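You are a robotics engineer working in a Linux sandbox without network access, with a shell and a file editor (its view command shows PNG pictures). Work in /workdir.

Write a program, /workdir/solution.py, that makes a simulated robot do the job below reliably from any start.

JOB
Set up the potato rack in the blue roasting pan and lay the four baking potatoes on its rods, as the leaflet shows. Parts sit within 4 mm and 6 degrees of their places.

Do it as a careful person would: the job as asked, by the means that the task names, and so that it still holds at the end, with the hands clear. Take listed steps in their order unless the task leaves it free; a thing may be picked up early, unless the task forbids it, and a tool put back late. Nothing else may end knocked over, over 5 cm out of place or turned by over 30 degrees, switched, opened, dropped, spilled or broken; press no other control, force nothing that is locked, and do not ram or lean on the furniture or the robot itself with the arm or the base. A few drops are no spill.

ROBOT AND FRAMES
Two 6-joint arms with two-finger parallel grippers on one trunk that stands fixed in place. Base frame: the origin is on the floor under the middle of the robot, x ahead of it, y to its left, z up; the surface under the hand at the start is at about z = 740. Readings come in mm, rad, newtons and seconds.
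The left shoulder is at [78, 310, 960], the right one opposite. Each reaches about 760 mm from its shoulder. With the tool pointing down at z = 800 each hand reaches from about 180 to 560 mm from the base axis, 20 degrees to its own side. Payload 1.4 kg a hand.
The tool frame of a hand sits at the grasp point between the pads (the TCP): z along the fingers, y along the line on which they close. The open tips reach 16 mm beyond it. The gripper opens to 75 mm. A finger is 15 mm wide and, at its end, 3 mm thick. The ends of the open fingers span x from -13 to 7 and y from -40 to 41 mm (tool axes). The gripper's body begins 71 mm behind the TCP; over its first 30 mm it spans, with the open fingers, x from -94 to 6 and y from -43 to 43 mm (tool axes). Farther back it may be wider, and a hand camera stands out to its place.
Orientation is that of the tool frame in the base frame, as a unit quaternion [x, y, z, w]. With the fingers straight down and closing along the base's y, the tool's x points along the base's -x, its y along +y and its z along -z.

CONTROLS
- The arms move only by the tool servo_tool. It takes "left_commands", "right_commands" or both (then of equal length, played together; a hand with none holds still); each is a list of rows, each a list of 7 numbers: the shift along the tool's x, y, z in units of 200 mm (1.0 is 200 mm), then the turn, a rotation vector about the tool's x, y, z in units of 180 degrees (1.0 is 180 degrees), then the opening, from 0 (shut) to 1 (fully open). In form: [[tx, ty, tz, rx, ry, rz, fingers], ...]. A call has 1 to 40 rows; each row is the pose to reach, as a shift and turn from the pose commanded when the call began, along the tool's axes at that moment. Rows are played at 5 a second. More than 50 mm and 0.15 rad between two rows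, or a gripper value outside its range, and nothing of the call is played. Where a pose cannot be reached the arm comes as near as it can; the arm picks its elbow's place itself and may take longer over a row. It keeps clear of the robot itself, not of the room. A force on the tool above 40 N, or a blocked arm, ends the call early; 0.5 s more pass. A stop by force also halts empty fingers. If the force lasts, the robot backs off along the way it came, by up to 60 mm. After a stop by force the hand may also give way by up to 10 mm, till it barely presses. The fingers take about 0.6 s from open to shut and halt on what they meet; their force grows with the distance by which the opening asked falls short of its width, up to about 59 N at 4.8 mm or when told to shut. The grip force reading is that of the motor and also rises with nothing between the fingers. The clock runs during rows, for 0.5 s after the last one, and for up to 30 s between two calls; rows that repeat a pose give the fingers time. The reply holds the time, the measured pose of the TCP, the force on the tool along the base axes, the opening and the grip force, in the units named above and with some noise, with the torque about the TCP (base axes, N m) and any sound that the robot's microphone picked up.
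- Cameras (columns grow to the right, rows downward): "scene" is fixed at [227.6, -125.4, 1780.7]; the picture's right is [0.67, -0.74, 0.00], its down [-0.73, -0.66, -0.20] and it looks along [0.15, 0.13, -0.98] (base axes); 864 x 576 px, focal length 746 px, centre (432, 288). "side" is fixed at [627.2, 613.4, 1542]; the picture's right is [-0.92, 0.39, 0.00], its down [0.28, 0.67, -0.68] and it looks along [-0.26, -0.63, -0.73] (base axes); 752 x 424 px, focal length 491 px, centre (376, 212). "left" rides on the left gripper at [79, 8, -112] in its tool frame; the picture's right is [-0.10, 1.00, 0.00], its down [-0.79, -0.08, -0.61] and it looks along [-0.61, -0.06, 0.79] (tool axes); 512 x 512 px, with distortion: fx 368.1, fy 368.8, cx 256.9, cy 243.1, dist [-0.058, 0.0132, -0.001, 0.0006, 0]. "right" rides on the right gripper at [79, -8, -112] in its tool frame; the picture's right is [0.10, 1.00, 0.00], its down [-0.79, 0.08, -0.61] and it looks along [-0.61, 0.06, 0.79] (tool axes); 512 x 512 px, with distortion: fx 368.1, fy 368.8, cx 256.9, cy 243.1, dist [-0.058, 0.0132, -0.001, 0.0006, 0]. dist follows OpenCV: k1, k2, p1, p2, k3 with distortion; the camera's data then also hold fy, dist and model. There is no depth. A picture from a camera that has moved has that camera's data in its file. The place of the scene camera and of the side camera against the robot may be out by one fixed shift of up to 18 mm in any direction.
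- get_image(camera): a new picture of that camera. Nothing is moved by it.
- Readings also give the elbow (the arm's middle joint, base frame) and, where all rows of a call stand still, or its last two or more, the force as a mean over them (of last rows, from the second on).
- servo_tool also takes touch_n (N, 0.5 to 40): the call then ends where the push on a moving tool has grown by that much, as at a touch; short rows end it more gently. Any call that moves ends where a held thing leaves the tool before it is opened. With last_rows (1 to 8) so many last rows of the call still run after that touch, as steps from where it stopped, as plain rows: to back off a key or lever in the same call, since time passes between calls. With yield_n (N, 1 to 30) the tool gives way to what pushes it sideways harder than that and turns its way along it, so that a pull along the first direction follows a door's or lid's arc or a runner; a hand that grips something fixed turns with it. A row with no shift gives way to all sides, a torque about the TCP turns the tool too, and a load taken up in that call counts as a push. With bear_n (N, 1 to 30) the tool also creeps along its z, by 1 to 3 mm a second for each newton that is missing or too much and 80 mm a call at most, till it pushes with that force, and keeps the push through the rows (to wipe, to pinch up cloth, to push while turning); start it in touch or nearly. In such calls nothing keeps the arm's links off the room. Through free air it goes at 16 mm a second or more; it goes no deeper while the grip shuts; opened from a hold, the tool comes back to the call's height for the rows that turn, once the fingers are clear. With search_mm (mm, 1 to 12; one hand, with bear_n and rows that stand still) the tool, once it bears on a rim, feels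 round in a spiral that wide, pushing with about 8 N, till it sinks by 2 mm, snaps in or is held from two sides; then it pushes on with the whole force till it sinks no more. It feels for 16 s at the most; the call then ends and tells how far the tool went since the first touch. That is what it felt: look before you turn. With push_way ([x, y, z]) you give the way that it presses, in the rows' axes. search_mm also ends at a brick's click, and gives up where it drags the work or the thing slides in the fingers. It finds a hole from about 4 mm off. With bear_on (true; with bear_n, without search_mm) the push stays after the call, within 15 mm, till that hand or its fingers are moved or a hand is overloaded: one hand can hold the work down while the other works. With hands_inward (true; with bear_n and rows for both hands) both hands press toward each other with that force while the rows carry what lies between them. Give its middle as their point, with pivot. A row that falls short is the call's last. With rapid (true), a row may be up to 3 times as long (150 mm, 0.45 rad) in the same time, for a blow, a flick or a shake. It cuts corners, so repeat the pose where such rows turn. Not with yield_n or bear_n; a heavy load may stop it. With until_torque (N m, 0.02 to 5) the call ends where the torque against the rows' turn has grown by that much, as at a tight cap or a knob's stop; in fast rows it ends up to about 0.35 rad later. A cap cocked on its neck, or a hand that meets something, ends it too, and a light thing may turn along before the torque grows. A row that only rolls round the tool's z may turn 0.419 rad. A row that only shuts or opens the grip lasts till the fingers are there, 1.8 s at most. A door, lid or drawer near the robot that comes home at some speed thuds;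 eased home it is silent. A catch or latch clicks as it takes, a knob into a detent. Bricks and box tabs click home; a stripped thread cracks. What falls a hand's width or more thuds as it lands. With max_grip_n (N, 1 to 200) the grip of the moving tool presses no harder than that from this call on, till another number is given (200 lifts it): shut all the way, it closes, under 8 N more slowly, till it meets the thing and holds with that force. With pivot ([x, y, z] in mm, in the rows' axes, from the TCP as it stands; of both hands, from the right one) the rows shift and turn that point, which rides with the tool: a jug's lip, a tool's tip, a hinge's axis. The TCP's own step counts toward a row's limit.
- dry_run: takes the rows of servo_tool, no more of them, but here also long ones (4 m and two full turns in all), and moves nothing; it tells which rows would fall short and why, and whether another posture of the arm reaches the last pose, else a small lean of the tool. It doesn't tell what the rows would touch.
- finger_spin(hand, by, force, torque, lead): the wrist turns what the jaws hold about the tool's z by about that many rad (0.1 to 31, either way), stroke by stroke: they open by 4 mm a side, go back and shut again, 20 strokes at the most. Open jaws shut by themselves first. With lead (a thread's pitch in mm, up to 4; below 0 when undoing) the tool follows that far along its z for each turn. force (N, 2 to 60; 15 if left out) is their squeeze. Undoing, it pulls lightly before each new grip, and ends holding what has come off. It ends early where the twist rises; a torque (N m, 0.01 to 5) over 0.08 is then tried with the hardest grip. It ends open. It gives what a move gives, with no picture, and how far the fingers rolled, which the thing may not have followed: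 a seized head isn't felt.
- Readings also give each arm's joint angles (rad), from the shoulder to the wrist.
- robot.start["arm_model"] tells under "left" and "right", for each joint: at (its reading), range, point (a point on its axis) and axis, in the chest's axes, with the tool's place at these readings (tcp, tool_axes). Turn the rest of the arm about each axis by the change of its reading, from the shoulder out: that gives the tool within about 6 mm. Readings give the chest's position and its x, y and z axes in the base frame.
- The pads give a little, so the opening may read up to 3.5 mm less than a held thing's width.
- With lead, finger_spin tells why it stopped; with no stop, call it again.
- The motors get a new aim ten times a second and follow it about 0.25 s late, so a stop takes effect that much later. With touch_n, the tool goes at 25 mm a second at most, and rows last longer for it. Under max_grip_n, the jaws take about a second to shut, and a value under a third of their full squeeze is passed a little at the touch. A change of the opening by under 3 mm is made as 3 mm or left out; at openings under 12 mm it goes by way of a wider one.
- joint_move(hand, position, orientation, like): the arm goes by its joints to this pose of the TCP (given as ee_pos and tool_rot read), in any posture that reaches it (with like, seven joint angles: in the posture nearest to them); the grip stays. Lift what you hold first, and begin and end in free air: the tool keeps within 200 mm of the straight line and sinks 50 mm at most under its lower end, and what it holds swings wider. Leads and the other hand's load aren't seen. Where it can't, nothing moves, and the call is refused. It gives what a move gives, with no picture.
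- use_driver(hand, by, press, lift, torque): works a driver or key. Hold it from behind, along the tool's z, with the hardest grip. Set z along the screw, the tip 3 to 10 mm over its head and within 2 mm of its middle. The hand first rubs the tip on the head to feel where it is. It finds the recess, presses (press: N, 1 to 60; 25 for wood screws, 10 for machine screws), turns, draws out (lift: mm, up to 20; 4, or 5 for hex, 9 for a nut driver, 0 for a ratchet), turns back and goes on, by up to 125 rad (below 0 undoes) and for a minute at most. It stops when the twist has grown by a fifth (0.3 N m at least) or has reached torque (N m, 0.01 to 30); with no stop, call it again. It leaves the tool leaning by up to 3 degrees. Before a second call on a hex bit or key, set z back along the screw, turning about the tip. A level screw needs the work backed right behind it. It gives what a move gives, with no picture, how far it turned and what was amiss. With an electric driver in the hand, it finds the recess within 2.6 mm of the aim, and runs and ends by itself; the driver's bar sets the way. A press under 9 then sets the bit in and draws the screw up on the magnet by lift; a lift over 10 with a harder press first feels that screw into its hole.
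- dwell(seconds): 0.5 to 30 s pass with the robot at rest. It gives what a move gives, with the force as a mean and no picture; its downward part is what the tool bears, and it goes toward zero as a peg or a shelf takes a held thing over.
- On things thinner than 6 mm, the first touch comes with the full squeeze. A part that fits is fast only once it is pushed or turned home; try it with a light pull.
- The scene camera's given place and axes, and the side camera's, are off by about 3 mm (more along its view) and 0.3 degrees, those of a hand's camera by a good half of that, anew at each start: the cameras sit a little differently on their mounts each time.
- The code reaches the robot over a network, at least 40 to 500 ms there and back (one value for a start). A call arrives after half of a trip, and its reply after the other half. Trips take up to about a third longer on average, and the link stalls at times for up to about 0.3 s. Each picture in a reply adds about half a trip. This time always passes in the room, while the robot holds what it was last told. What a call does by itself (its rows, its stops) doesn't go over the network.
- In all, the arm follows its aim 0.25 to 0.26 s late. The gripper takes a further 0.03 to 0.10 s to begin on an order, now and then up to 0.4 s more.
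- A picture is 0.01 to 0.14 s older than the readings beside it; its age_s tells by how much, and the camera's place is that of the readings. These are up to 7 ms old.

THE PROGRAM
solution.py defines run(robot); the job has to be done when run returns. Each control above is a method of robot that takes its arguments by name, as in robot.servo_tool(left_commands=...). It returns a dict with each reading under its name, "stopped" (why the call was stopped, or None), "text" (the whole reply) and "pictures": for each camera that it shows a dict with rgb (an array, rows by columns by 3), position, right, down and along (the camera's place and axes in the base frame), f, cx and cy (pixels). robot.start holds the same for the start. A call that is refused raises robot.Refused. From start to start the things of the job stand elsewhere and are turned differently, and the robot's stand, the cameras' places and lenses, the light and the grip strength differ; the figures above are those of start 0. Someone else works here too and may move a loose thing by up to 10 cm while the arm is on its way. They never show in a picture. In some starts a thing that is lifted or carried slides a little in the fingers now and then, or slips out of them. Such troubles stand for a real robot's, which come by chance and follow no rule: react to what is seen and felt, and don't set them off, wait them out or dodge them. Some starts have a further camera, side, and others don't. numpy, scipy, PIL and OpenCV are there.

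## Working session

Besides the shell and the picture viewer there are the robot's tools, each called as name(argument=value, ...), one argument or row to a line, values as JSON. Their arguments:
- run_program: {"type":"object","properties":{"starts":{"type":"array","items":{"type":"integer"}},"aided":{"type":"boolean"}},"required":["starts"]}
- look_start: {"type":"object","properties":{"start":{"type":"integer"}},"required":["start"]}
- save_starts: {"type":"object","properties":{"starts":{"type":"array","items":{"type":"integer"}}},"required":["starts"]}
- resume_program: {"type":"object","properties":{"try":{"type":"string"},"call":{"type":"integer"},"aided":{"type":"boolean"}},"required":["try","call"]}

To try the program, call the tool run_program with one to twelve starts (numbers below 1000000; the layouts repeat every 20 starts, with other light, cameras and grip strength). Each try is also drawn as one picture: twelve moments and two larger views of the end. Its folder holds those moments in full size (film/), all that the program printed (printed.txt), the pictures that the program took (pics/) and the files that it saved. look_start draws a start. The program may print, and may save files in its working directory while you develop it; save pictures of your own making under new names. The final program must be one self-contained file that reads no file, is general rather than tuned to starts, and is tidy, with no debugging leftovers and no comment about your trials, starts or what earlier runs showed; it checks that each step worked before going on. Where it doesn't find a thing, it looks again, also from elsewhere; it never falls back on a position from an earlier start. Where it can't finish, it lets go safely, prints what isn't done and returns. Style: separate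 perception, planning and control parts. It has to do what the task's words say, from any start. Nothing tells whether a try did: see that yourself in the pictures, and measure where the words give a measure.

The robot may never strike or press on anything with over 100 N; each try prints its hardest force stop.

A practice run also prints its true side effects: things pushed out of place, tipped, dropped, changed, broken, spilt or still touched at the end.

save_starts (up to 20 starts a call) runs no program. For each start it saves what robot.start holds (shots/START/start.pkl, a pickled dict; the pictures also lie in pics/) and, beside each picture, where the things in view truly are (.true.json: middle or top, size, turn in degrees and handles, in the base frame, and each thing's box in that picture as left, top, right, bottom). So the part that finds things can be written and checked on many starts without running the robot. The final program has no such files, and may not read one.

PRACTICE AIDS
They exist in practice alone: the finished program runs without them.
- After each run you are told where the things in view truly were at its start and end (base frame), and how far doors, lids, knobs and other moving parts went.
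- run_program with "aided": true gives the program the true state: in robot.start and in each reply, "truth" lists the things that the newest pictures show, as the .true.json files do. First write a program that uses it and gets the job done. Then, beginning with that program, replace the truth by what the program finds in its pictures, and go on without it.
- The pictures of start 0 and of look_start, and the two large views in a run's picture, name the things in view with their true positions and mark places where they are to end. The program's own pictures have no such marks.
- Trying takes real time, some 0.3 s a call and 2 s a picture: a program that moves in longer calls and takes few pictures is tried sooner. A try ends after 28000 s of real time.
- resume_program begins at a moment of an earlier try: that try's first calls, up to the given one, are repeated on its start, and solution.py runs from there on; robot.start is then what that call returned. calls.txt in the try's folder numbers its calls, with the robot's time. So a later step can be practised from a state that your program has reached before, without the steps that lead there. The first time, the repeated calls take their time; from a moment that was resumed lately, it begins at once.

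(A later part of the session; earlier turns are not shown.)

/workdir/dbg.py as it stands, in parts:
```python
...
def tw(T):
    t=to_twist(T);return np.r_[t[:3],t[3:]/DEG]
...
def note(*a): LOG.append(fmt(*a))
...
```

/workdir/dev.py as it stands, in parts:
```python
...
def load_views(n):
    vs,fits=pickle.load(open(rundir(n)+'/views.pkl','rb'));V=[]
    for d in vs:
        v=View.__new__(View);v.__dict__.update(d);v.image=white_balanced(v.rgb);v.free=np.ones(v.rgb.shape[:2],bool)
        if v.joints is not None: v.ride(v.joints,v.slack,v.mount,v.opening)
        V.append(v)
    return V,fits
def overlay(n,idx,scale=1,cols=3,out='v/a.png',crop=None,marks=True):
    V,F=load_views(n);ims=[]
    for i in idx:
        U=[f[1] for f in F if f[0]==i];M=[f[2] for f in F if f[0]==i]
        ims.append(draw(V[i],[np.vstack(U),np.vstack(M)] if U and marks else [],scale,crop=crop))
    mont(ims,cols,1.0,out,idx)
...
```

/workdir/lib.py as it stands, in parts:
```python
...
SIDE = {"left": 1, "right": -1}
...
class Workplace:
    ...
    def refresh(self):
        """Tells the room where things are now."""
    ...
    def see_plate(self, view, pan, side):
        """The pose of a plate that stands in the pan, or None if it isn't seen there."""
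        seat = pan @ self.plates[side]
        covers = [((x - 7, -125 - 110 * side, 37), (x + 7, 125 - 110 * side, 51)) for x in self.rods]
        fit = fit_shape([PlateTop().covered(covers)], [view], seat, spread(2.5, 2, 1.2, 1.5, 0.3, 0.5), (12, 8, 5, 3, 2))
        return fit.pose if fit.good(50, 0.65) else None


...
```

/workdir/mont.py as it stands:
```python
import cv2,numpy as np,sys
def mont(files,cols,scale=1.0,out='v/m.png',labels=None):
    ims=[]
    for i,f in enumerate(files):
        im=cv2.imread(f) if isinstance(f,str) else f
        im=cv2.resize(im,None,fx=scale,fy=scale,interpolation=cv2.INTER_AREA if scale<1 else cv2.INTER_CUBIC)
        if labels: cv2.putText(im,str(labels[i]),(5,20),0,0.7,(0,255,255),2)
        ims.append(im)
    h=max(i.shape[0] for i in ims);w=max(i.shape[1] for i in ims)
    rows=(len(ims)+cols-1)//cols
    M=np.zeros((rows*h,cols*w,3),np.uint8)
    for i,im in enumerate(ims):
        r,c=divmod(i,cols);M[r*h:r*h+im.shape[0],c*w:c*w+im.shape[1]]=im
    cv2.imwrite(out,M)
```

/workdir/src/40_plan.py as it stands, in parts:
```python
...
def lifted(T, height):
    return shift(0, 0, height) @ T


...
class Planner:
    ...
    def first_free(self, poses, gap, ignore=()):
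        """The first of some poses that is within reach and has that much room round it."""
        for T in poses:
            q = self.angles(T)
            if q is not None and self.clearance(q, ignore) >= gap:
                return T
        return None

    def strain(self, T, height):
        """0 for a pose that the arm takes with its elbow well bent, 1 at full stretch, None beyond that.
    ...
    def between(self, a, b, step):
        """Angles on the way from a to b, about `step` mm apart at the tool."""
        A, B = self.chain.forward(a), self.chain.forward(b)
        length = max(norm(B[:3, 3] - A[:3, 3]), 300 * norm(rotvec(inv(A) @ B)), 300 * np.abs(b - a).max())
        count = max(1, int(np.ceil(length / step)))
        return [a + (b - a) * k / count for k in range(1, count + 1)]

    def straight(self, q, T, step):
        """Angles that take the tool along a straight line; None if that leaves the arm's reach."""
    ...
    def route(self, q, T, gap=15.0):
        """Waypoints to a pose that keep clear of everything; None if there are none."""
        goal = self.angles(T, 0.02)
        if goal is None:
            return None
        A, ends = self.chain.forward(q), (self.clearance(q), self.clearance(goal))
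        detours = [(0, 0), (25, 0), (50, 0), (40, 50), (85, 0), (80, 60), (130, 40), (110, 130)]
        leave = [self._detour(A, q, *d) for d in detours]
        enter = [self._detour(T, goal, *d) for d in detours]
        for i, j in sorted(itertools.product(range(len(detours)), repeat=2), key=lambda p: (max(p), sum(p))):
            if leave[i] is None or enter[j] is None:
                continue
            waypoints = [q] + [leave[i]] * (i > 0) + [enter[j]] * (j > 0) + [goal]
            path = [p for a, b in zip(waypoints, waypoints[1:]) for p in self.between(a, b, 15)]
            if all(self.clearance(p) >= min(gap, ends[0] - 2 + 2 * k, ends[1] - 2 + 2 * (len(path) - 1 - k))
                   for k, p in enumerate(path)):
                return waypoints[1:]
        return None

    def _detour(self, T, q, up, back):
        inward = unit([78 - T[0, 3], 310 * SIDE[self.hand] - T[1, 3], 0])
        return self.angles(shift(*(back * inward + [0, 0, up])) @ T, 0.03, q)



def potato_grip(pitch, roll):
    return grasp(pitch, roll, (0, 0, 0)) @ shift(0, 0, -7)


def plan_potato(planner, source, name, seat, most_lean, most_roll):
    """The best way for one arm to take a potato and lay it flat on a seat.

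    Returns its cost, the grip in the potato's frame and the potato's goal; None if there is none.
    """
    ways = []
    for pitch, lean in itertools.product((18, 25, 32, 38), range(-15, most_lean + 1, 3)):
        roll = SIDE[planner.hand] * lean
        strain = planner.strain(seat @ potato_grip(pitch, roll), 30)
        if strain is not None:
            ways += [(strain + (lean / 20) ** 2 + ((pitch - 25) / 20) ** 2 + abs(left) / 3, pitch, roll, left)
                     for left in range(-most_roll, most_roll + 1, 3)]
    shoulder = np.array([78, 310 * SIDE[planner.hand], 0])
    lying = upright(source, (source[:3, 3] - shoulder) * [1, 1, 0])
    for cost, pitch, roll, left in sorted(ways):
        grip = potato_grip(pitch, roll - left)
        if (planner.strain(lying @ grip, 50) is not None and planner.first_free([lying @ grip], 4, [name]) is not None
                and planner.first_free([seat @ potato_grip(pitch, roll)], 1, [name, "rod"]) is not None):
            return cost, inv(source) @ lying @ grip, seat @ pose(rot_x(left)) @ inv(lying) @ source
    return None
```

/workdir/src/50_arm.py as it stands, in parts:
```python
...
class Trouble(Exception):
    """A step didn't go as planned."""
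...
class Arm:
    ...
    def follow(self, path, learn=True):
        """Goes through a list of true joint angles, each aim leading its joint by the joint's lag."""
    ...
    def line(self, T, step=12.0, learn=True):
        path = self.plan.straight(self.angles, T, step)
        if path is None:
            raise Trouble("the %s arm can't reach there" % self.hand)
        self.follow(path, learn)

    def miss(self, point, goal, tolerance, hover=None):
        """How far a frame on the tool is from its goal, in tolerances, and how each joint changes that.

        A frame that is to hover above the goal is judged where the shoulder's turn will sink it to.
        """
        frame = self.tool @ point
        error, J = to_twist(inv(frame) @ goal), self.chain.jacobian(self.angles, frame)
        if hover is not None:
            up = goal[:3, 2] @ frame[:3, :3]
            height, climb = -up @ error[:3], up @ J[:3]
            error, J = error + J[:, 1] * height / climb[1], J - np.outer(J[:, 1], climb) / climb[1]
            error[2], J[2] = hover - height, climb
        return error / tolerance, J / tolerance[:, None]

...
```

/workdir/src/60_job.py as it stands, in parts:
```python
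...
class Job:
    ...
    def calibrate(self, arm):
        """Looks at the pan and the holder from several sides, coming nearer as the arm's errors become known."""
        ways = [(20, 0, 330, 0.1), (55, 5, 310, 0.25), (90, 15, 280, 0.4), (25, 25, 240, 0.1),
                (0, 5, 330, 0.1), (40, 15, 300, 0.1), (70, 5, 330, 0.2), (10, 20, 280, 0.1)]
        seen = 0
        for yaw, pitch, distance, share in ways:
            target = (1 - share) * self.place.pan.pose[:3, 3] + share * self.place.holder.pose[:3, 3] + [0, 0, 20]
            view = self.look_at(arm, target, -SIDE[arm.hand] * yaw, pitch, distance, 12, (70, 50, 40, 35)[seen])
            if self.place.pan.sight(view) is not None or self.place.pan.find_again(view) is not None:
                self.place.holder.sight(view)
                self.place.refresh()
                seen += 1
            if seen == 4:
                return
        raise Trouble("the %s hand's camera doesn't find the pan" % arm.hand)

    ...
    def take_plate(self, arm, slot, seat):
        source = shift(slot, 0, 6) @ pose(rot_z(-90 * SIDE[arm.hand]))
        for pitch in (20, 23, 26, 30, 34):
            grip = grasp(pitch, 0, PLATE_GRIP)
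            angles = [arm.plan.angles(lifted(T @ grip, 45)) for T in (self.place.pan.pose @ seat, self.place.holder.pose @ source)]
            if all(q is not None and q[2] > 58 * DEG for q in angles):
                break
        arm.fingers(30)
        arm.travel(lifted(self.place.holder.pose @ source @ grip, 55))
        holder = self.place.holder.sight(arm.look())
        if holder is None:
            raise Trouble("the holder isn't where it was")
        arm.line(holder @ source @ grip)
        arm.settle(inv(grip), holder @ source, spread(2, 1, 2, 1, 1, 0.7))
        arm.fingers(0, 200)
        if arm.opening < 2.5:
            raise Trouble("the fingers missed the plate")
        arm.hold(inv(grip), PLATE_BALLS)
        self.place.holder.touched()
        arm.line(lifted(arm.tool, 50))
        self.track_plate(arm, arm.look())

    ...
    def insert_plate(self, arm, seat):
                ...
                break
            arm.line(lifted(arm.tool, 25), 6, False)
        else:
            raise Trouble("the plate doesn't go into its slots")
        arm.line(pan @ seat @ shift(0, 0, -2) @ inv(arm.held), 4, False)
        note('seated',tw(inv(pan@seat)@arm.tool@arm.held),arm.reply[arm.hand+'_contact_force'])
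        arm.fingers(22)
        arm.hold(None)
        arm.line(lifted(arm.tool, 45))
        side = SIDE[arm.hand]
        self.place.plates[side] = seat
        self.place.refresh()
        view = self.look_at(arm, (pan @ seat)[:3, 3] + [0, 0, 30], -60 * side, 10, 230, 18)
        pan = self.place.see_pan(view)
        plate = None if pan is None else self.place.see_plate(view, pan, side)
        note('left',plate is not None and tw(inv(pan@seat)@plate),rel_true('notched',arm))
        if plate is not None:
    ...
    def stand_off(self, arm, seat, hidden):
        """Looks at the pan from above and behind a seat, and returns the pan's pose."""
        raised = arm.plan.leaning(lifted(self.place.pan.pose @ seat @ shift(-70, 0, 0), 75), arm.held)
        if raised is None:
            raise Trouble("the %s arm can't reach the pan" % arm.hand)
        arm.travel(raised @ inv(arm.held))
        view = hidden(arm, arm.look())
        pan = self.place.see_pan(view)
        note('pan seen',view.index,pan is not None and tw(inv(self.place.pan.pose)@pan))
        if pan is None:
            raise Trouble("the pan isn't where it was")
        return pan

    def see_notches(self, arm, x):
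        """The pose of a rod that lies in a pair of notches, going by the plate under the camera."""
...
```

```bash
cd /workdir && cat dbg.py e1.py dev.py build.sh; grep -v "^   fit" runs/013_start7/log.txt | cut -c1-220 | tail -60
```

```text
# ---------------- dev only
import pickle,time
np.set_printoptions(precision=2,suppress=True,linewidth=200)
def tw(T):
    t=to_twist(T);return np.r_[t[:3],t[3:]/DEG]
VIEWS=[];MOVES=[];FOLLOWS=[];FITS=[];TRUTH={};TRUTHS=[]
_look=Arm.look
def look_(s):
    v=_look(s);v.index=len(VIEWS);v.truth=TRUTH.get('t');v.opening=s.opening;VIEWS.append(v);return v
Arm.look=look_
_fit=fit_shape
def fit_shape(shapes,views,guess,doubt,reaches=(6,4,3,2),start=None):
    f=_fit(shapes,views,guess,doubt,reaches,start)
    if reaches[-1]<4:
        for v in views:
            U=[];M=[]
            for sh in shapes:
                p,uv,n=sh.outline(v,f.pose)
                if len(p): o,ok=sh.match(v,uv,n,3);U.append(uv);M.append((uv+n*o[:,None])[ok])
            if U: FITS.append((getattr(v,'index',-1),np.vstack(U),np.vstack(M)))
        LOG.append(fmt('   fit',[getattr(v,'index',-1) for v in views],type(shapes[0]).__name__,f.count,round(f.share,2),tw(inv(guess)@f.pose)))
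    return f
class Spy:
    def __init__(s,r): s.r=r;s.start=r.start;s.Refused=r.Refused;s.n=0
    def __getattr__(s,k):
        def f(**kw):
            r=getattr(s.r,k)(**kw);s.n+=1
            if k=='servo_tool': MOVES.append((s.n,kw,{a:b for a,b in r.items() if a not in ('pictures','truth')}))
            if r.get('truth'):
                TRUTH['t']=r['truth'];TRUTHS.append((s.n,r['truth']))
            if r.get('stopped') or 'sound' in r['text'].lower(): say('  !!',s.n,r.get('stopped'),[l for l in r['text'].split('\n') if 'sound' in l.lower() or 'hear' in l.lower()])
            return r
        return f
LOG=[]
def fmt(*a): return ' '.join(str(x) for x in a)
def note(*a): LOG.append(fmt(*a))
def say(*a): note(*a);print(*a)
def rel_true(name,arm):
    p=true('pan');t=true(name)
    if not p or not t: return None
    P=flat_pose(*p[0][0][:2],740,p[0][1]+90);c,y,tilt=min(t,key=lambda x:norm(np.array(x[0])-arm.tool[:3,3]))
    return 'TRUE',apply(inv(P),c),round((y-p[0][1]-90+45)%90-45),tilt,'pan',p[0][0][:2],p[0][1]
def rel_place(place):
    p=true('pan');t=true('potato')
    if not p or not t: return None
    P=flat_pose(*p[0][0][:2],740,p[0][1]+90);c,y,tilt=min(t,key=lambda x:norm(apply(inv(P),x[0])[:2]-place))
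    return 'TRUE',apply(inv(P),c)-[*place,68],round((y-p[0][1]+90)%180-90),tilt
def dump(job=None):
    open('log.txt','w').write('\n'.join(LOG))
    out=[]
    for v in VIEWS:
        w=copy.copy(v);w.image=None;w.free=None;out.append(w.__dict__)
    pickle.dump((out,FITS),open('views.pkl','wb'));pickle.dump(TRUTHS,open('truths.pkl','wb'));pickle.dump((MOVES,FOLLOWS),open('moves.pkl','wb'))
def true(name):
    t=TRUTH.get('t',[]);t=t['things'] if isinstance(t,dict) else t
    return [(x['centre'],x['yaw'],x['tilt']) for x in t if name in x['name']]

_follow=Arm.follow
def follow_(s,path,*a,**k):
    r0=s.readings.copy();a0=s.angles.copy();aim0=s.aim.copy();d0=s.droop.copy()
    try: _follow(s,path,*a,**k)
    finally: FOLLOWS.append(dict(hand=s.hand,n=len(path),r0=r0,a0=a0,aim0=aim0,goal=np.array(path[-1]),a1=s.angles.copy(),r1=s.readings.copy(),aim=s.aim.copy(),droop=d0))
Arm.follow=follow_
import traceback
def run(robot):
    robot=Spy(robot);job=Job(robot)
    try:
        job.find_things()
        note('chi',job.calibration.solve(),'pan',tw(job.place.pan.pose),true('pan'))
        for h in HANDS: note('offsets',h,job.calibration.offsets(h)/DEG,tw(job.calibration.mount_error(h)),job.calibration.play(h)/DEG)
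        job.set_plates();say('plates done')
        job.set_rods();say('rods done')
        job.set_potatoes();say('potatoes done')
    except Trouble as e: say('TROUBLE',e)
    except Exception: say(traceback.format_exc())
    finally: dump()
from lib import *
import pickle
from mont import mont
np.set_printoptions(precision=2,suppress=True,linewidth=170)
def draw(view,uvs,scale=1,cols=((0,255,0),(0,0,255),(0,255,255),(255,0,255),(255,255,0))*3,crop=None):
    im=cv2.resize(view.rgb[:,:,::-1].copy(),None,fx=scale,fy=scale,interpolation=cv2.INTER_CUBIC)
    for uv,c in zip(uvs,cols):
        for p in uv:
            if np.abs(p).max()<5000:
                x,y=(int(v) for v in np.round((p+0.5)*scale-0.5));cv2.rectangle(im,(x,y),(x+(scale>1),y+(scale>1)),c,-1)
    return im if crop is None else im[crop[1]*scale:crop[3]*scale,crop[0]*scale:crop[2]*scale]
def old_views(run,start):
    st=pickle.load(open(f'shots/{start}/start.pkl','rb'));ch={h:Chain(st,h) for h in HANDS};V=[];prev={}
    for t,c,r,last,cmd in pickle.load(open(f'runs/{run}/log.pkl','rb')):
        v=View(r['pictures'][c]);v.name=c;v.tag=t
        if c in HANDS:
            v.joints=read_joints(ch[c],last,c);v.mount=inv(ch[c].forward(v.joints))@v.given;v.opening=last[c+'_gripper_width']
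        V.append(v)
    return ch,V
def old_views(run,start):
    st=pickle.load(open(f'shots/{start}/start.pkl','rb'));ch={h:Chain(st,h) for h in HANDS};V=[];prev={}
    for t,c,r,last,cmd in pickle.load(open(f'runs/{run}/log.pkl','rb')):
        v=View(c,r['pictures'][c]);v.tag=t
        if c in HANDS:
            q=read_joints(ch[c],last,c);v.opening=last[c+'_gripper_width'];pq=prev.get(c,q);prev[c]=q;v.ride(q,np.clip((q-pq)/(0.3*DEG),-1,1),inv(ch[c].forward(q))@v.given,v.opening)
        V.append(v)
    return ch,V
def tw(T):
    t=to_twist(T);return np.r_[t[:3],t[3:]/DEG]
def show(v,shapes,T,scale=2,crop=None,reach=3):
    U=[];M=[]
    for sh in shapes:
        p,uv,n=sh.outline(v,T)
        if len(p): o,ok=sh.match(v,uv,n,reach);U.append(uv);M.append((uv+n*o[:,None])[ok])
    return draw(v,[np.vstack(U),np.vstack(M)] if U else [],scale,crop=crop)
import json
def truth(i,name): return [x for x in json.load(open(f'shots/{i}/pics/000_scene.true.json'))['things'] if x['name']==name]
import glob
def rundir(n): return glob.glob(f'runs/{n:03d}_*' if isinstance(n,int) else f'runs/{n[0]:03d}_start{n[1]}')[0]
def load_views(n):
    vs,fits=pickle.load(open(rundir(n)+'/views.pkl','rb'));V=[]
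    for d in vs:
        v=View.__new__(View);v.__dict__.update(d);v.image=white_balanced(v.rgb);v.free=np.ones(v.rgb.shape[:2],bool)
        if v.joints is not None: v.ride(v.joints,v.slack,v.mount,v.opening)
        V.append(v)
    return V,fits
def overlay(n,idx,scale=1,cols=3,out='v/a.png',crop=None,marks=True):
    V,F=load_views(n);ims=[]
    for i in idx:
        U=[f[1] for f in F if f[0]==i];M=[f[2] for f in F if f[0]==i]
        ims.append(draw(V[i],[np.vstack(U),np.vstack(M)] if U and marks else [],scale,crop=crop))
    mont(ims,cols,1.0,out,idx)
def follows(n,a=0,b=None):
    M,F=pickle.load(open(rundir(n)+'/moves.pkl','rb'))
    for k,f in list(enumerate(F))[a:b]:
        print(k,f['hand'][0],f['n'],'want',(f['goal']-f['a0'])/DEG,'miss',(f['a1']-f['goal'])/DEG,'aim-r',(f['aim']-f['r1'])/DEG,'droop',f['droop']/DEG)
#!/bin/bash
cd /workdir; cat src/*.py > lib.py; cat lib.py $1 > solution.py; python3 -c "import ast;ast.parse(open('solution.py').read())"
plate seen 24 [-2.23  0.42 -0.92]
rod in hand 25 67 0.8 [-0.01  0.04  0.01  0.    0.    0.  ]
plate seen 25 [-1.88  0.65 -0.68]
aligned 1 0 [ 0.73 -4.8  20.93 -0.88 -0.27 -0.19] ('TRUE', array([-17.17,   1.81,  68.  ]), 0, 10, 'pan', [574.0, -107.0], -94.0)
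  sank 20.9 18.9 0.0
rod in hand 26 59 0.7 [ 0.31  0.06 -0.3   0.    0.    0.  ]
plate seen 26 [-2.7   0.88 -1.46]
sunk [-0.35  0.36  2.43 -0.35  0.13  1.45] ('TRUE', array([-22.09,   0.46,  49.  ]), 0, 9, 'pan', [574.0, -107.0], -94.0)
left ('TRUE', array([-22.09,   0.46,  48.  ]), 0, 9, 'pan', [574.0, -107.0], -94.0)
rod in hand 29 71 0.85 [-0.94 -0.56 -0.09  0.    1.1   0.  ]
rod in hand 30 75 0.89 [-0.27  0.06  0.52  0.   -0.2   0.  ]
pan seen 30 [-0.08 -0.49  0.01 -0.03  0.03 -0.02]
rod in hand 31 72 0.86 [ 0.21 -0.   -0.22  0.    0.    0.  ]
plate seen 31 [-1.77  1.56 -1.01]
rod in hand 32 68 0.81 [ 0.02  0.05 -0.01  0.    0.    0.  ]
plate seen 32 [-1.71  1.96 -0.73]
aligned 1 0 [ 0.64 -5.41 20.36 -1.77 -0.69 -0.03] ('TRUE', array([-51.22,   1.43,  67.  ]), 0, 11, 'pan', [574.0, -107.0], -94.0)
  sank 20.4 19.1 0.0
rod in hand 33 68 0.81 [ 0.35  0.16 -0.46  0.    0.2   0.  ]
plate seen 33 [-1.82  1.95 -1.11]
sunk [-0.7   0.47  1.36 -0.71 -0.06  0.8 ] ('TRUE', array([-56.14,   0.08,  48.  ]), 0, 9, 'pan', [574.0, -107.0], -94.0)
left ('TRUE', array([-56.14,   0.08,  48.  ]), 0, 9, 'pan', [574.0, -107.0], -94.0)
rod in hand 36 78 0.92 [-1.45 -0.32  1.11 -0.    0.6   0.  ]
rod in hand 37 73 0.83 [-0.17 -0.11 -0.17 -0.    2.8   0.  ]
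pan seen 37 [ 0.22  0.19  0.02 -0.02 -0.05  0.03]
rod in hand 38 71 0.82 [ 0.24  0.15  0.07 -0.   -0.2  -0.  ]
plate seen 38 [-1.41  0.93 -0.79]
rod in hand 39 72 0.83 [ 0.08 -0.    0.07  0.   -0.1  -0.  ]
plate seen 39 [-1.55  1.   -1.08]
aligned 1 -15 [ 1.04 -4.5  22.75 -1.49 -0.87  0.08] ('TRUE', array([58.  ,  2.05, 69.  ]), 0, 26, 'pan', [574.0, -107.0], -94.0)
  sank 22.8 19.0 0.0
  sank 3.7 1.4 2.0
rod in hand 40 50 0.57 [ 0.28  0.02 -0.37 -0.    0.2   0.  ]
plate seen 40 [-1.81  1.48 -1.37]
sunk [-0.22  0.07  1.47 -0.22 -0.76  2.68] ('TRUE', array([54.08,  0.77, 49.  ]), 0, 24, 'pan', [574.0, -107.0], -94.0)
left ('TRUE', array([54.08,  0.77, 48.  ]), 0, 26, 'pan', [574.0, -107.0], -94.0)
rod in hand 43 74 0.88 [-1.49 -0.11 -0.61 -0.    1.3   0.  ]
rod in hand 44 78 0.93 [ 0.04 -0.01 -0.02  0.    0.    0.  ]
pan seen 44 [-0.11 -0.15 -0.33 -0.04  0.01  0.01]
rod in hand 45 69 0.82 [ 0.04 -0.04 -0.06  0.    0.    0.  ]
plate seen 45 [-2.   -0.39  0.65]
rod in hand 46 67 0.8 [-0.06 -0.01  0.07 -0.    0.    0.  ]
plate seen 46 [-2.17  0.15 -0.18]
aligned 1 -6 [ 0.37 -3.45 19.61 -1.08 -0.1   0.05] ('TRUE', array([24.01,  0.68, 68.  ]), 0, 16, 'pan', [574.0, -107.0], -94.0)
  sank 19.6 15.4 0.0
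  sank 4.2 2.9 2.0
rod in hand 47 58 0.7 [ 0.24  0.02 -0.22 -0.    0.    0.  ]
plate seen 47 [-2.28  0.84 -0.83]
sunk [-0.98  0.19  2.27 -0.98 -0.43  1.25] ('TRUE', array([20.09, -0.6 , 49.  ]), 0, 15, 'pan', [574.0, -107.0], -94.0)
left ('TRUE', array([20.09, -0.6 , 48.  ]), 0, 9, 'pan', [574.0, -107.0], -94.0)
rods done
inspect 49 91 0.94 [-4.31 -1.57  1.46 13.15 -0.95 -2.8 ]
inspect 50 90 0.97 [-4.66 -4.85  1.98 12.79  0.13 -5.81]
inspect 51 94 0.95 [ -7.09  -3.92   1.32  -0.51  20.01 173.84]
inspect 52 93 0.98 [  -6.56   -3.08    1.91    0.07  -19.83 -176.85]
MOVE right 1 (38, 52) [ 0. -0.  0. -0. -0.  0.] [ -3.71   1.54   5.73 -14.61 -31.82   4.19] 2.0
potato seen 53 69 0.78 [-2.09  6.55  4.55 -0.3  -0.7  -0.24]
grasp [-0.25  0.68 -0.01 -0.24 -0.04 -0.05]
width 50.7 14.6
TROUBLE the right arm can't reach there
```

```bash
cd /workdir && tail -8 runs/013_start8/log.txt | cut -c1-200; python3 -c "
import dev,pickle,numpy as np
V,F=dev.load_views((13,8));print(len(V))
dev.overlay((13,8),[len(V)-1,len(V)-8],1,2,'v/a.png')
dev.overlay((13,7),[49,50,51,53],1,2,'v/b.png')
M,F=pickle.load(open('runs/013_start7/moves.pkl','rb'))
for f in F[-5:]: print(f['hand'],f['a1']/dev.DEG, f['r1']/dev.DEG)
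"; cat runs/013_start7/printed.txt | tail -5
```

```text
   fit [31] RodHead 65 0.82 [ 0.05  0.01 -0.05 -0.    0.   -0.  ]
rod in hand 31 65 0.82 [-0.99 -0.45  1.55  0.    0.8   0.  ]
   fit [32] RodHead 67 0.84 [ 0.09  0.23  0.08 -0.    0.   -0.  ]
   fit [32] RodHead 69 0.87 [-0.08 -0.01  0.1  -0.    0.    0.  ]
rod in hand 32 69 0.87 [-0.06  0.23  0.1  -0.    0.   -0.  ]
   fit [32] PanRim 30 0.51 [-1.74 -0.51 -1.36 -0.09  0.24 -0.06]
pan seen 32 False
TROUBLE the pan isn't where it was
33
right [ 47.77  71.19  27.33  62.55 115.99  49.73] [ 48.99  70.39  28.42  59.49 118.2   49.79]
right [ 49.64  69.81  36.76  56.57 117.19  52.14] [ 50.86  68.83  37.87  53.5  119.41  52.2 ]
right [ 48.12  75.19  32.51  54.   116.82  50.38] [ 48.97  74.39  33.59  50.93 118.9   50.3 ]
right [ 48.12  75.27  32.21  54.15 116.95  50.38] [ 49.01  74.47  33.29  51.23 119.17  50.3 ]
right [ 48.12  75.31  32.7   54.15 116.96  50.16] [ 49.08  74.51  33.81  51.22 119.18  50.08]
plates done
rods done
TROUBLE the right arm can't reach there
```

View /workdir/v/a.png

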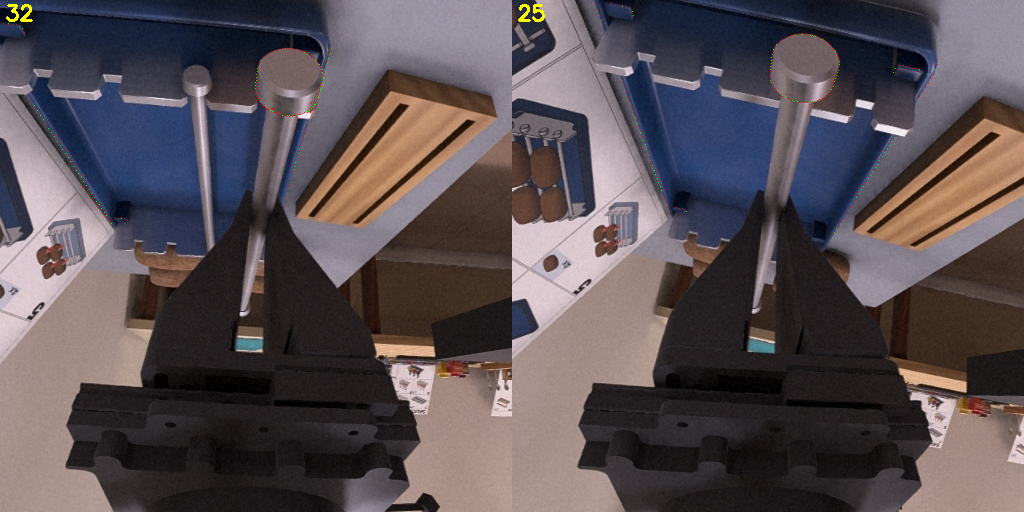

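View /workdir/v/b.png

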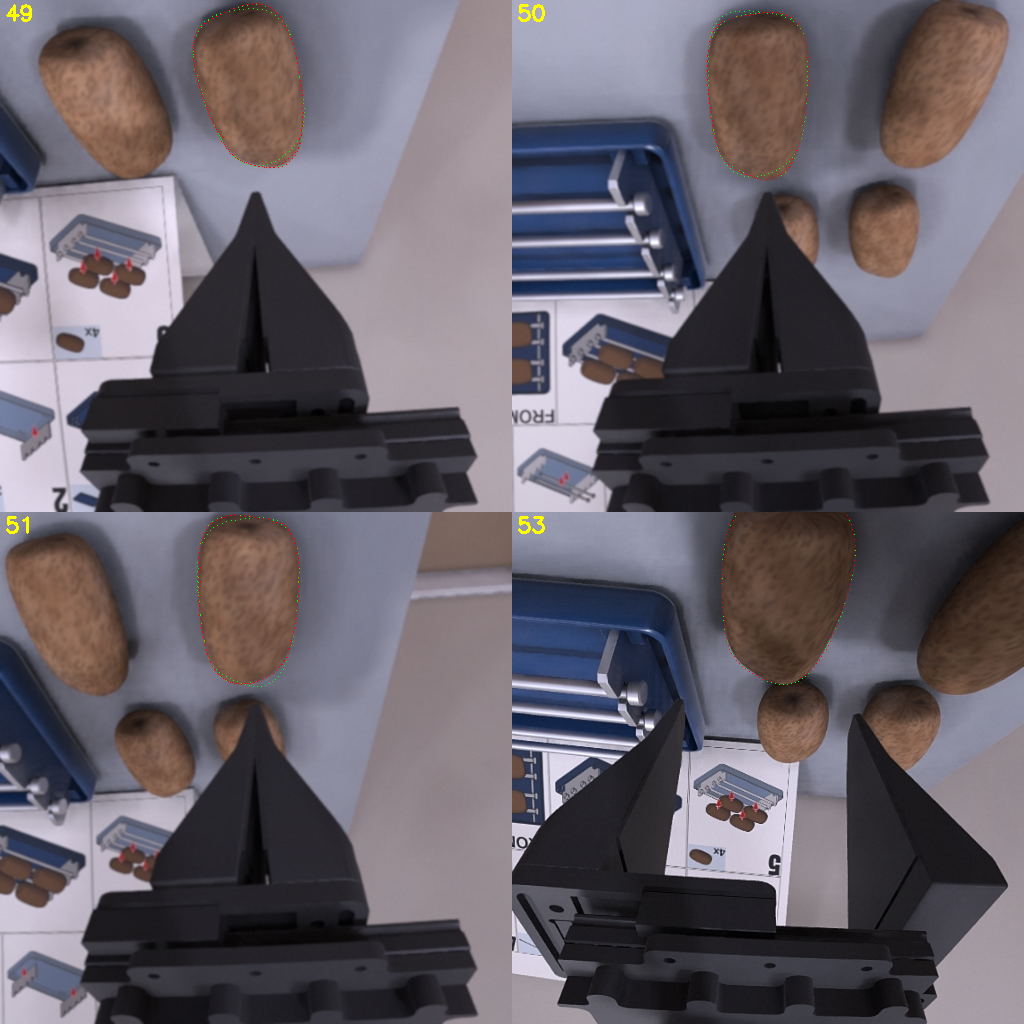

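```bash
cd /workdir && python3 - <<'E'
import re
p='src/60_job.py';s=open(p).read()
s=s.replace("""        note('pan seen',view.index,pan is not None and tw(inv(self.place.pan.pose)@pan))
        if pan is None:
            raise Trouble("the pan isn't where it was")
        return pan

    def see_notches""","""        note('pan seen',view.index,pan is not None and tw(inv(self.place.pan.pose)@pan))
        if pan is None and self.place.see_plate(view, self.place.pan.pose, SIDE[arm.hand]) is None:
            raise Trouble("the pan isn't where it was")
        return self.place.pan.pose if pan is None else pan

    def see_notches""")
s=s.replace("""        note('pan seen',view.index,pan is not None and tw(inv(self.place.pan.pose)@pan))
        if pan is None:
            raise Trouble("the pan isn't where it was")
        return pan

    def check_potatoes""","""        note('pan seen',view.index,pan is not None and tw(inv(self.place.pan.pose)@pan))
        return self.place.pan.pose if pan is None else pan

    def check_potatoes""")
s=s.replace("""        self.place.refresh()
        arm.line(lifted(arm.tool, 50))
        self.track_potato""","""        self.place.refresh()
        arm.rise(50)
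        self.track_potato""")
s=s.replace("arm.line(lifted(arm.tool, 50))","arm.rise(50)").replace("arm.line(lifted(arm.tool, 45))","arm.rise(45)")
open(p,'w').write(s)
p='src/50_arm.py';s=open(p).read()
s=s.replace("""    def miss(self, point""","""    def rise(self, height):
        \"\"\"Goes straight up as far as the arm reaches, and toward the shoulder for the rest.\"\"\"
        for up, back in ((height, 0), (height / 2, 15), (height / 4, 25), (0, 40)):
            path = self.plan.straight(self.angles, lifted(self.tool, up), 12)
            goal = self.plan.drawn_in(self.tool, self.angles, height, back)
            if path is not None and goal is not None:
                return self.follow(path + self.plan.between(path[-1], goal, 12) * (back > 0))
        raise Trouble("the %s arm can't rise from there" % self.hand)

    def miss(self, point""")
open(p,'w').write(s)
p='src/40_plan.py';s=open(p).read()
s=s.replace("self._detour(","self.drawn_in(").replace("""    def _detour(self, T, q, up, back):
""","""    def drawn_in(self, T, q, up, back):
        \"\"\"The angles for a pose that is raised and drawn toward the shoulder.\"\"\"
""")
s=s.replace("""        if (planner.strain(lying @ grip, 50) is not None and planner.first_free([lying @ grip], 4, [name]) is not None
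                and planner.first_free([seat @ potato_grip(pitch, roll)], 1, [name, "rod"]) is not None):
""","""        strain = planner.strain(lying @ grip, 60)
        if (strain is not None and strain < 0.6 and planner.first_free([lying @ grip], 4, [name]) is not None
                and planner.first_free([seat @ potato_grip(pitch, roll)], 1, [name, "rod"]) is not None):
""")
open(p,'w').write(s)
E
cat q3.py; cat dbg.py e1.py > extra.py; ./build.sh extra.py
```

```text
from dev import *
import time,lib
lib.note=lambda *a:print(*a)
class R:
    def __init__(s,st): s.start=st
for i in (0,1,5,7,9,10,16):
    st=pickle.load(open(f'shots/{i}/start.pkl','rb'));job=Job(R(st))
    def P(n,z=740):
        return [flat_pose(*p['centre'][:2],z,p['yaw']) for p in truth(i,n)]
    try: pots=[T@pose(rot_x(13)) for T in P('baking potato',760.3)];found=dict(pan=P('roasting pan')[0]@pose(rot_z(90)),holder=P('plate holder')[0]@pose(rot_z(90)),rest=shift(480,-330,740),potatoes=pots)
    except IndexError: print(i,'hidden');continue
    w=job.place=Workplace(job.calibration,job.room,found);w.plates={1:np.eye(4),-1:np.eye(4)};w.rods=list(NOTCHES);w.refresh();print('layout',i,len(pots))
    while True:
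        t=time.time();m=job.next_potato_move()
        if m is None:break
        arm,key,grip,place,goal=m;S=job.potato_seat(arm,place)
        print('  ',arm.hand,key,place,'theta',tw(inv(S)@upright(goal,(0,-SIDE[arm.hand],0)))[3].round(),'hand',tw(inv(S)@goal@grip@pose(DOWN))[3:5].round(),round(time.time()-t,1))
        (w.potatoes if key in w.potatoes else w.laid).pop(key);w.laid[place]=goal;w.refresh()
    print('   laid',len(w.laid))
```

run_program(
  starts=[7,8,10,11],
  aided=true,
)

```text
start 7: the program ran to its end; ended at 352 s after 244 calls; force stops 0; side effects: roast potato0 is still touched; picture: runs/014_start7/film.png
truly, at the start (base frame, mm): roasting pan middle [574.0, -107.0, 754.0], turned -94.0 degrees; notched plate middle [384.0, -150.0, 772.0], turned -85.0 degrees; notched plate middle [432.0, -146.0, 772.0], turned -85.0 degrees; rack rod middle [517.0, -319.0, 762.0], turned -3.0 degrees; rack rod middle [516.0, -352.0, 762.0], turned -3.0 degrees; rack rod middle [514.0, -384.0, 762.0], turned -3.0 degrees; rack rod middle [512.0, -417.0, 762.0], turned -3.0 degrees; baking potato middle [484.0, 90.0, 760.0], turned -6.0 degrees; baking potato middle [486.0, 188.0, 760.0], turned 175.0 degrees; baking potato middle [611.0, 100.0, 760.0], turned -178.0 degrees; baking potato middle [610.0, 178.0, 760.0], turned 7.0 degrees; plate holder middle [408.0, -148.0, 749.0], turned -85.0 degrees; rod rest middle [515.0, -369.0, 751.0], turned -93.0 degrees; spacer sleeve middle [430.0, -580.0, 761.0], turned -90.0 degrees; ricing disc middle [530.0, -550.0, 761.0], turned -90.0 degrees; disc rest middle [530.0, -550.0, 750.0], turned -90.0 degrees
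truly, at the end (base frame, mm): roasting pan middle [574.0, -107.0, 754.0], turned -94.0 degrees; notched plate middle [581.0, 2.0, 770.0], turned -4.0 degrees; notched plate middle [566.0, -217.0, 770.0], turned 176.0 degrees; rack rod middle [552.0, -106.0, 788.0], turned 86.0 degrees; rack rod middle [518.0, -103.0, 788.0], turned 86.0 degrees; rack rod middle [629.0, -110.0, 788.0], turned 86.0 degrees; rack rod middle [595.0, -107.0, 788.0], turned 86.0 degrees; baking potato middle [608.0, -122.0, 865.0], turned 85.0 degrees; baking potato middle [486.0, 188.0, 760.0], turned 175.0 degrees; baking potato middle [611.0, 100.0, 760.0], turned -178.0 degrees; baking potato middle [610.0, 178.0, 760.0], turned 7.0 degrees; rack leaflet middle [786.0, -100.0, 873.0], turned -90.0 degrees; plate holder middle [406.0, -145.0, 749.0], turned -86.0 degrees; rod rest middle [514.0, -369.0, 751.0], turned -93.0 degrees; hopper tube middle [635.0, -555.0, 770.0], turned -90.0 degrees; ricing disc middle [530.0, -550.0, 761.0], turned -90.0 degrees
plates done
rods done
TROUBLE the right arm can't reach there

start 8: the program ran to its end; ended at 287 s after 191 calls; force stops 0; side effects: roast potato1 is still touched; picture: runs/014_start8/film.png
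truly, at the start (base frame, mm): roasting pan middle [575.0, 46.0, 754.0], turned -90.0 degrees; notched plate middle [399.0, 46.0, 772.0], turned -98.0 degrees; notched plate middle [446.0, 40.0, 772.0], turned -98.0 degrees; rack rod middle [489.0, -138.0, 762.0], turned 11.0 degrees; rack rod middle [495.0, -170.0, 762.0], turned 11.0 degrees; rack rod middle [502.0, -203.0, 762.0], turned 11.0 degrees; rack rod middle [508.0, -235.0, 762.0], turned 11.0 degrees; baking potato middle [484.0, 240.0, 760.0], turned -6.0 degrees; baking potato middle [486.0, 338.0, 760.0], turned 175.0 degrees; baking potato middle [611.0, 250.0, 760.0], turned -178.0 degrees; baking potato middle [610.0, 328.0, 760.0], turned 7.0 degrees; spacer sleeve middle [430.0, -430.0, 761.0], turned -90.0 degrees; spacer sleeve middle [430.0, -500.0, 761.0], turned -90.0 degrees; ricing disc middle [530.0, -400.0, 761.0], turned -90.0 degrees; press plunger middle [530.0, -500.0, 797.0], turned -90.0 degrees; disc rest middle [530.0, -400.0, 750.0], turned -90.0 degrees
truly, at the end (base frame, mm): roasting pan middle [575.0, 46.0, 754.0], turned -90.0 degrees; notched plate middle [574.0, 156.0, 770.0], turned 0.0 degrees; notched plate middle [575.0, -64.0, 770.0], turned 180.0 degrees; rack rod middle [554.0, 47.0, 788.0], turned 90.0 degrees; rack rod middle [519.0, 47.0, 788.0], turned 90.0 degrees; rack rod middle [630.0, 47.0, 788.0], turned 90.0 degrees; rack rod middle [596.0, 50.0, 793.0], turned 90.0 degrees; baking potato middle [484.0, 240.0, 760.0], turned -6.0 degrees; baking potato middle [610.0, 59.0, 867.0], turned 92.0 degrees; baking potato middle [611.0, 250.0, 760.0], turned -178.0 degrees; baking potato middle [610.0, 328.0, 760.0], turned 7.0 degrees; rack leaflet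 middle [782.0, 21.0, 873.0], turned -89.0 degrees; plate holder middle [422.0, 43.0, 749.0], turned -98.0 degrees; spacer sleeve middle [430.0, -430.0, 761.0], turned -90.0 degrees; spacer sleeve middle [430.0, -500.0, 761.0], turned -90.0 degrees; rod rest middle [499.0, -187.0, 751.0], turned -79.0 degrees
plates done
rods done
TROUBLE the left arm can't reach there

start 10: the program ran to its end; ended at 232 s after 148 calls; force stops 0; side effects: roast rod2 is still touched; picture: runs/014_start10/film.png
truly, at the start (base frame, mm): roasting pan middle [585.0, -100.0, 754.0], turned -90.0 degrees; notched plate middle [394.0, -168.0, 772.0], turned -102.0 degrees; notched plate middle [441.0, -179.0, 772.0], turned -102.0 degrees; rack rod middle [510.0, -318.0, 762.0], turned 10.0 degrees; rack rod middle [515.0, -351.0, 762.0], turned 10.0 degrees; rack rod middle [521.0, -383.0, 762.0], turned 10.0 degrees; rack rod middle [527.0, -416.0, 762.0], turned 10.0 degrees; baking potato middle [484.0, 90.0, 760.0], turned -6.0 degrees; baking potato middle [486.0, 188.0, 760.0], turned 175.0 degrees; baking potato middle [611.0, 100.0, 760.0], turned -178.0 degrees; baking potato middle [610.0, 178.0, 760.0], turned 7.0 degrees; spacer sleeve middle [430.0, -580.0, 761.0], turned -90.0 degrees; spacer sleeve middle [430.0, -650.0, 761.0], turned -90.0 degrees; ricing disc middle [530.0, -550.0, 761.0], turned -90.0 degrees; press plunger middle [530.0, -650.0, 797.0], turned -90.0 degrees; disc rest middle [530.0, -550.0, 750.0], turned -90.0 degrees
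truly, at the end (base frame, mm): roasting pan middle [585.0, -100.0, 754.0], turned -90.0 degrees; notched plate middle [584.0, 10.0, 770.0], turned 0.0 degrees; notched plate middle [584.0, -210.0, 770.0], turned -180.0 degrees; rack rod middle [563.0, -100.0, 788.0], turned 90.0 degrees; rack rod middle [528.0, -99.0, 788.0], turned 90.0 degrees; rack rod middle [642.0, -98.0, 809.0], turned 90.0 degrees; rack rod middle [527.0, -416.0, 762.0], turned 10.0 degrees; baking potato middle [484.0, 90.0, 760.0], turned -6.0 degrees; baking potato middle [486.0, 188.0, 760.0], turned 175.0 degrees; baking potato middle [611.0, 100.0, 760.0], turned -178.0 degrees; baking potato middle [610.0, 178.0, 760.0], turned 7.0 degrees; rack leaflet middle [784.0, -81.0, 873.0], turned -90.0 degrees; plate holder middle [414.0, -170.0, 749.0], turned -102.0 degrees; rod rest middle [518.0, -368.0, 751.0], turned -80.0 degrees; hopper tube middle [635.0, -555.0, 770.0], turned -90.0 degrees; ricing disc middle [530.0, -550.0, 761.0], turned -90.0 degrees
plates done
TROUBLE the rod isn't where the fingers took it

start 11: the program ran to its end; ended at 277 s after 183 calls; force stops 0; side effects: roast potato2 is still touched; picture: runs/014_start11/film.png
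truly, at the start (base frame, mm): roasting pan middle [570.0, -53.0, 754.0], turned -85.0 degrees; notched plate middle [393.0, 1.0, 772.0], turned -92.0 degrees; notched plate middle [441.0, -1.0, 772.0], turned -92.0 degrees; rack rod middle [477.0, -235.0, 762.0], turned -3.0 degrees; rack rod middle [476.0, -268.0, 762.0], turned -3.0 degrees; rack rod middle [474.0, -301.0, 762.0], turned -3.0 degrees; rack rod middle [473.0, -334.0, 762.0], turned -3.0 degrees; baking potato middle [484.0, 140.0, 760.0], turned -6.0 degrees; baking potato middle [486.0, 238.0, 760.0], turned 175.0 degrees; baking potato middle [611.0, 150.0, 760.0], turned -178.0 degrees; baking potato middle [610.0, 228.0, 760.0], turned 7.0 degrees; spacer sleeve middle [430.0, -530.0, 761.0], turned -90.0 degrees; spacer sleeve middle [430.0, -600.0, 761.0], turned -90.0 degrees; ricing disc middle [530.0, -500.0, 761.0], turned -90.0 degrees; disc rest middle [530.0, -500.0, 750.0], turned -90.0 degrees; press plunger middle [530.0, -600.0, 797.0], turned -90.0 degrees
truly, at the end (base frame, mm): roasting pan middle [570.0, -53.0, 754.0], turned -85.0 degrees; notched plate middle [560.0, 57.0, 770.0], turned 5.0 degrees; notched plate middle [579.0, -162.0, 770.0], turned -175.0 degrees; rack rod middle [548.0, -54.0, 788.0], turned 95.0 degrees; rack rod middle [514.0, -56.0, 788.0], turned 95.0 degrees; rack rod middle [624.0, -48.0, 788.0], turned 95.0 degrees; rack rod middle [590.0, -49.0, 788.0], turned 95.0 degrees; baking potato middle [484.0, 140.0, 760.0], turned -6.0 degrees; baking potato middle [486.0, 238.0, 760.0], turned 175.0 degrees; baking potato middle [595.0, 66.0, 871.0], turned 97.0 degrees; baking potato middle [610.0, 228.0, 760.0], turned 7.0 degrees; rack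 leaflet middle [786.0, -50.0, 873.0], turned -90.0 degrees; plate holder middle [416.0, 1.0, 749.0], turned -92.0 degrees; spacer sleeve middle [430.0, -530.0, 761.0], turned -90.0 degrees; spacer sleeve middle [430.0, -600.0, 761.0], turned -90.0 degrees; ricing disc middle [530.0, -500.0, 761.0], turned -90.0 degrees
plates done
rods done
TROUBLE the left arm can't reach there
```

```bash
cd /workdir; for s in 7 8 10 11; do echo == $s; grep -v "^   fit" runs/014_start$s/log.txt | cut -c1-200 | tail -16; done
```

```text
== 7
plate seen 53 [-0.8   0.71 -1.32]
sunk [ 0.75 -0.53  1.28  0.75 -0.7   0.89] ('TRUE', array([20.95,  1.46, 48.  ]), 0, 15, 'pan', [574.0, -107.0], -94.0)
left ('TRUE', array([20.95,  1.46, 48.  ]), 0, 11, 'pan', [574.0, -107.0], -94.0)
rods done
inspect 55 89 0.92 [-4.04 -1.43  1.59 13.17 -0.91 -2.94]
inspect 56 93 0.96 [-4.1  -4.5   2.01 12.84 -0.01 -5.84]
inspect 57 97 0.98 [ -6.63  -3.8    1.43  -0.34  20.02 173.86]
inspect 58 91 0.96 [  -6.12   -3.39    2.27    0.3   -19.87 -176.95]
MOVE right 1 (38, 52) [ 0.  0. -0. -0. -0. -0.] [ -3.71   1.23   5.81 -11.69 -31.88   3.35] 1.9
potato seen 59 74 0.79 [-3.27  6.    4.48 -0.05 -1.04 -0.01]
grasp [-1.66 -0.55 -0.41 -0.64  0.69 -0.12]
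width 55.8 0.0
potato in hand 60 86 0.88 [-0.94  0.02  0.05  0.74 -1.77  0.5 ]
potato in hand 61 65 0.66 [ 0.11  0.53  0.28 -0.55 -0.66  1.46]
pan seen 61 [ 0.05  1.26  0.54  0.1  -0.03  0.06]
TROUBLE the right arm can't reach there
== 8
plate seen 48 [-0.79 -1.09 -2.12]
sunk [ 2.35 -3.82 15.67  2.34 -5.48 14.6 ] ('TRUE', array([25.,  3., 62.]), 0, 31, 'pan', [575.0, 46.0], -90.0)
left ('TRUE', array([21.,  4., 53.]), 0, 27, 'pan', [575.0, 46.0], -90.0)
rods done
inspect 50 85 0.89 [ 8.91  1.35  0.78 13.1  -0.84 -2.47]
inspect 51 88 0.9 [-1.43 -0.52 -0.27 12.95  0.8  -5.55]
inspect 52 96 0.98 [ -4.43   1.94  -1.99   0.73  20.12 174.49]
inspect 53 87 0.92 [  -4.33    0.37   -1.79    0.3   -20.56 -176.32]
MOVE left 2 (38, -52) [-0.  0.  0.  0. -0.  0.] [ -3.71  -1.83   5.65  17.53 -31.73  -5.03] 2.0
potato seen 54 73 0.82 [-0.97  0.95  2.53 -0.11 -0.07 -0.22]
grasp [ 1.29 -0.41  0.3  -0.1   0.28 -0.05]
width 56.0 0.1
potato in hand 55 81 0.9 [ 1.17 -1.65 -1.73 -1.25  2.54  0.22]
potato in hand 56 74 0.82 [-1.36 -0.15 -0.99 -0.46  1.   -0.34]
pan seen 56 [-0.6  -0.93  0.39 -0.08  0.03 -0.04]
TROUBLE the left arm can't reach there
== 10
rod in hand 34 60 0.74 [ 0.68  0.06 -0.5   0.    0.    0.  ]
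plate seen 34 [-0.13  0.67 -1.32]
aligned 0 0 [ 0.58 -4.76 20.93 -1.49 -0.43 -0.24] ('TRUE', array([-52.,   1.,  67.]), 0, 11, 'pan', [585.0, -100.0], -90.0)
  sank 20.9 18.4 0.0
  sank 2.5 0.9 2.0
rod in hand 35 55 0.68 [ 0.02  0.13 -0.2  -0.    0.1   0.  ]
plate seen 35 [-0.99  0.43 -1.61]
sunk [-0.03  0.48  1.59 -0.03  0.06  1.72] ('TRUE', array([-57.,   1.,  48.]), 0, 9, 'pan', [585.0, -100.0], -90.0)
left ('TRUE', array([-22.,   0.,  48.]), 0, 9, 'pan', [585.0, -100.0], -90.0)
rod in hand 38 68 0.82 [-1.72 -0.98  1.58 -0.    0.6   0.  ]
rod in hand 39 72 0.87 [-0.14 -0.02  0.43  0.   -0.2  -0.  ]
pan seen 39 False
rod in hand 40 65 0.76 [-0.34 -0.04 -0.31 -0.    2.4  -0.  ]
plate seen 40 [1.05 0.46 0.17]
rod in hand 41 35 0.4 [-1.17 -0.89  1.06 -0.   -0.2   0.  ]
TROUBLE the rod isn't where the fingers took it
== 11
plate seen 45 [-0.65 -0.92 -1.99]
sunk [ 1.98 -5.04 16.44  1.95 -5.33 13.04] ('TRUE', array([25.43,  3.8 , 61.  ]), 0, 26, 'pan', [570.0, -53.0], -85.0)
left ('TRUE', array([20.27,  2.24, 48.  ]), 0, 27, 'pan', [570.0, -53.0], -85.0)
rods done
inspect 47 83 0.87 [-2.16  0.56 -0.73 13.31 -0.83 -3.21]
inspect 48 88 0.96 [-3.18 -1.85 -0.29 12.88  0.42 -6.27]
inspect 49 89 0.96 [  -4.33    1.8     0.56   -0.52  -20.08 -176.87]
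inspect 50 93 0.96 [ -5.9   -1.16  -1.27  -0.04  19.9  173.41]
MOVE left 2 (38, 52) [ 0. -0.  0. -0.  0. -0.] [ -3.71  -1.83   5.65  17.53 -31.73  -5.03] 1.9
potato seen 51 91 0.94 [ 0.12  0.4   0.84  0.05  1.04 -0.58]
grasp [-1.45 -0.52 -0.24 -0.48 -0.55 -0.12]
width 54.7 0.0
potato in hand 52 78 0.88 [-1.17  0.26 -0.33 -0.93  2.2  -0.35]
potato in hand 53 82 0.91 [ 0.34  0.14  0.26 -0.74  0.02 -0.08]
pan seen 53 [ 0.91  0.13  0.74 -0.03 -0.1   0.04]
TROUBLE the left arm can't reach there
```

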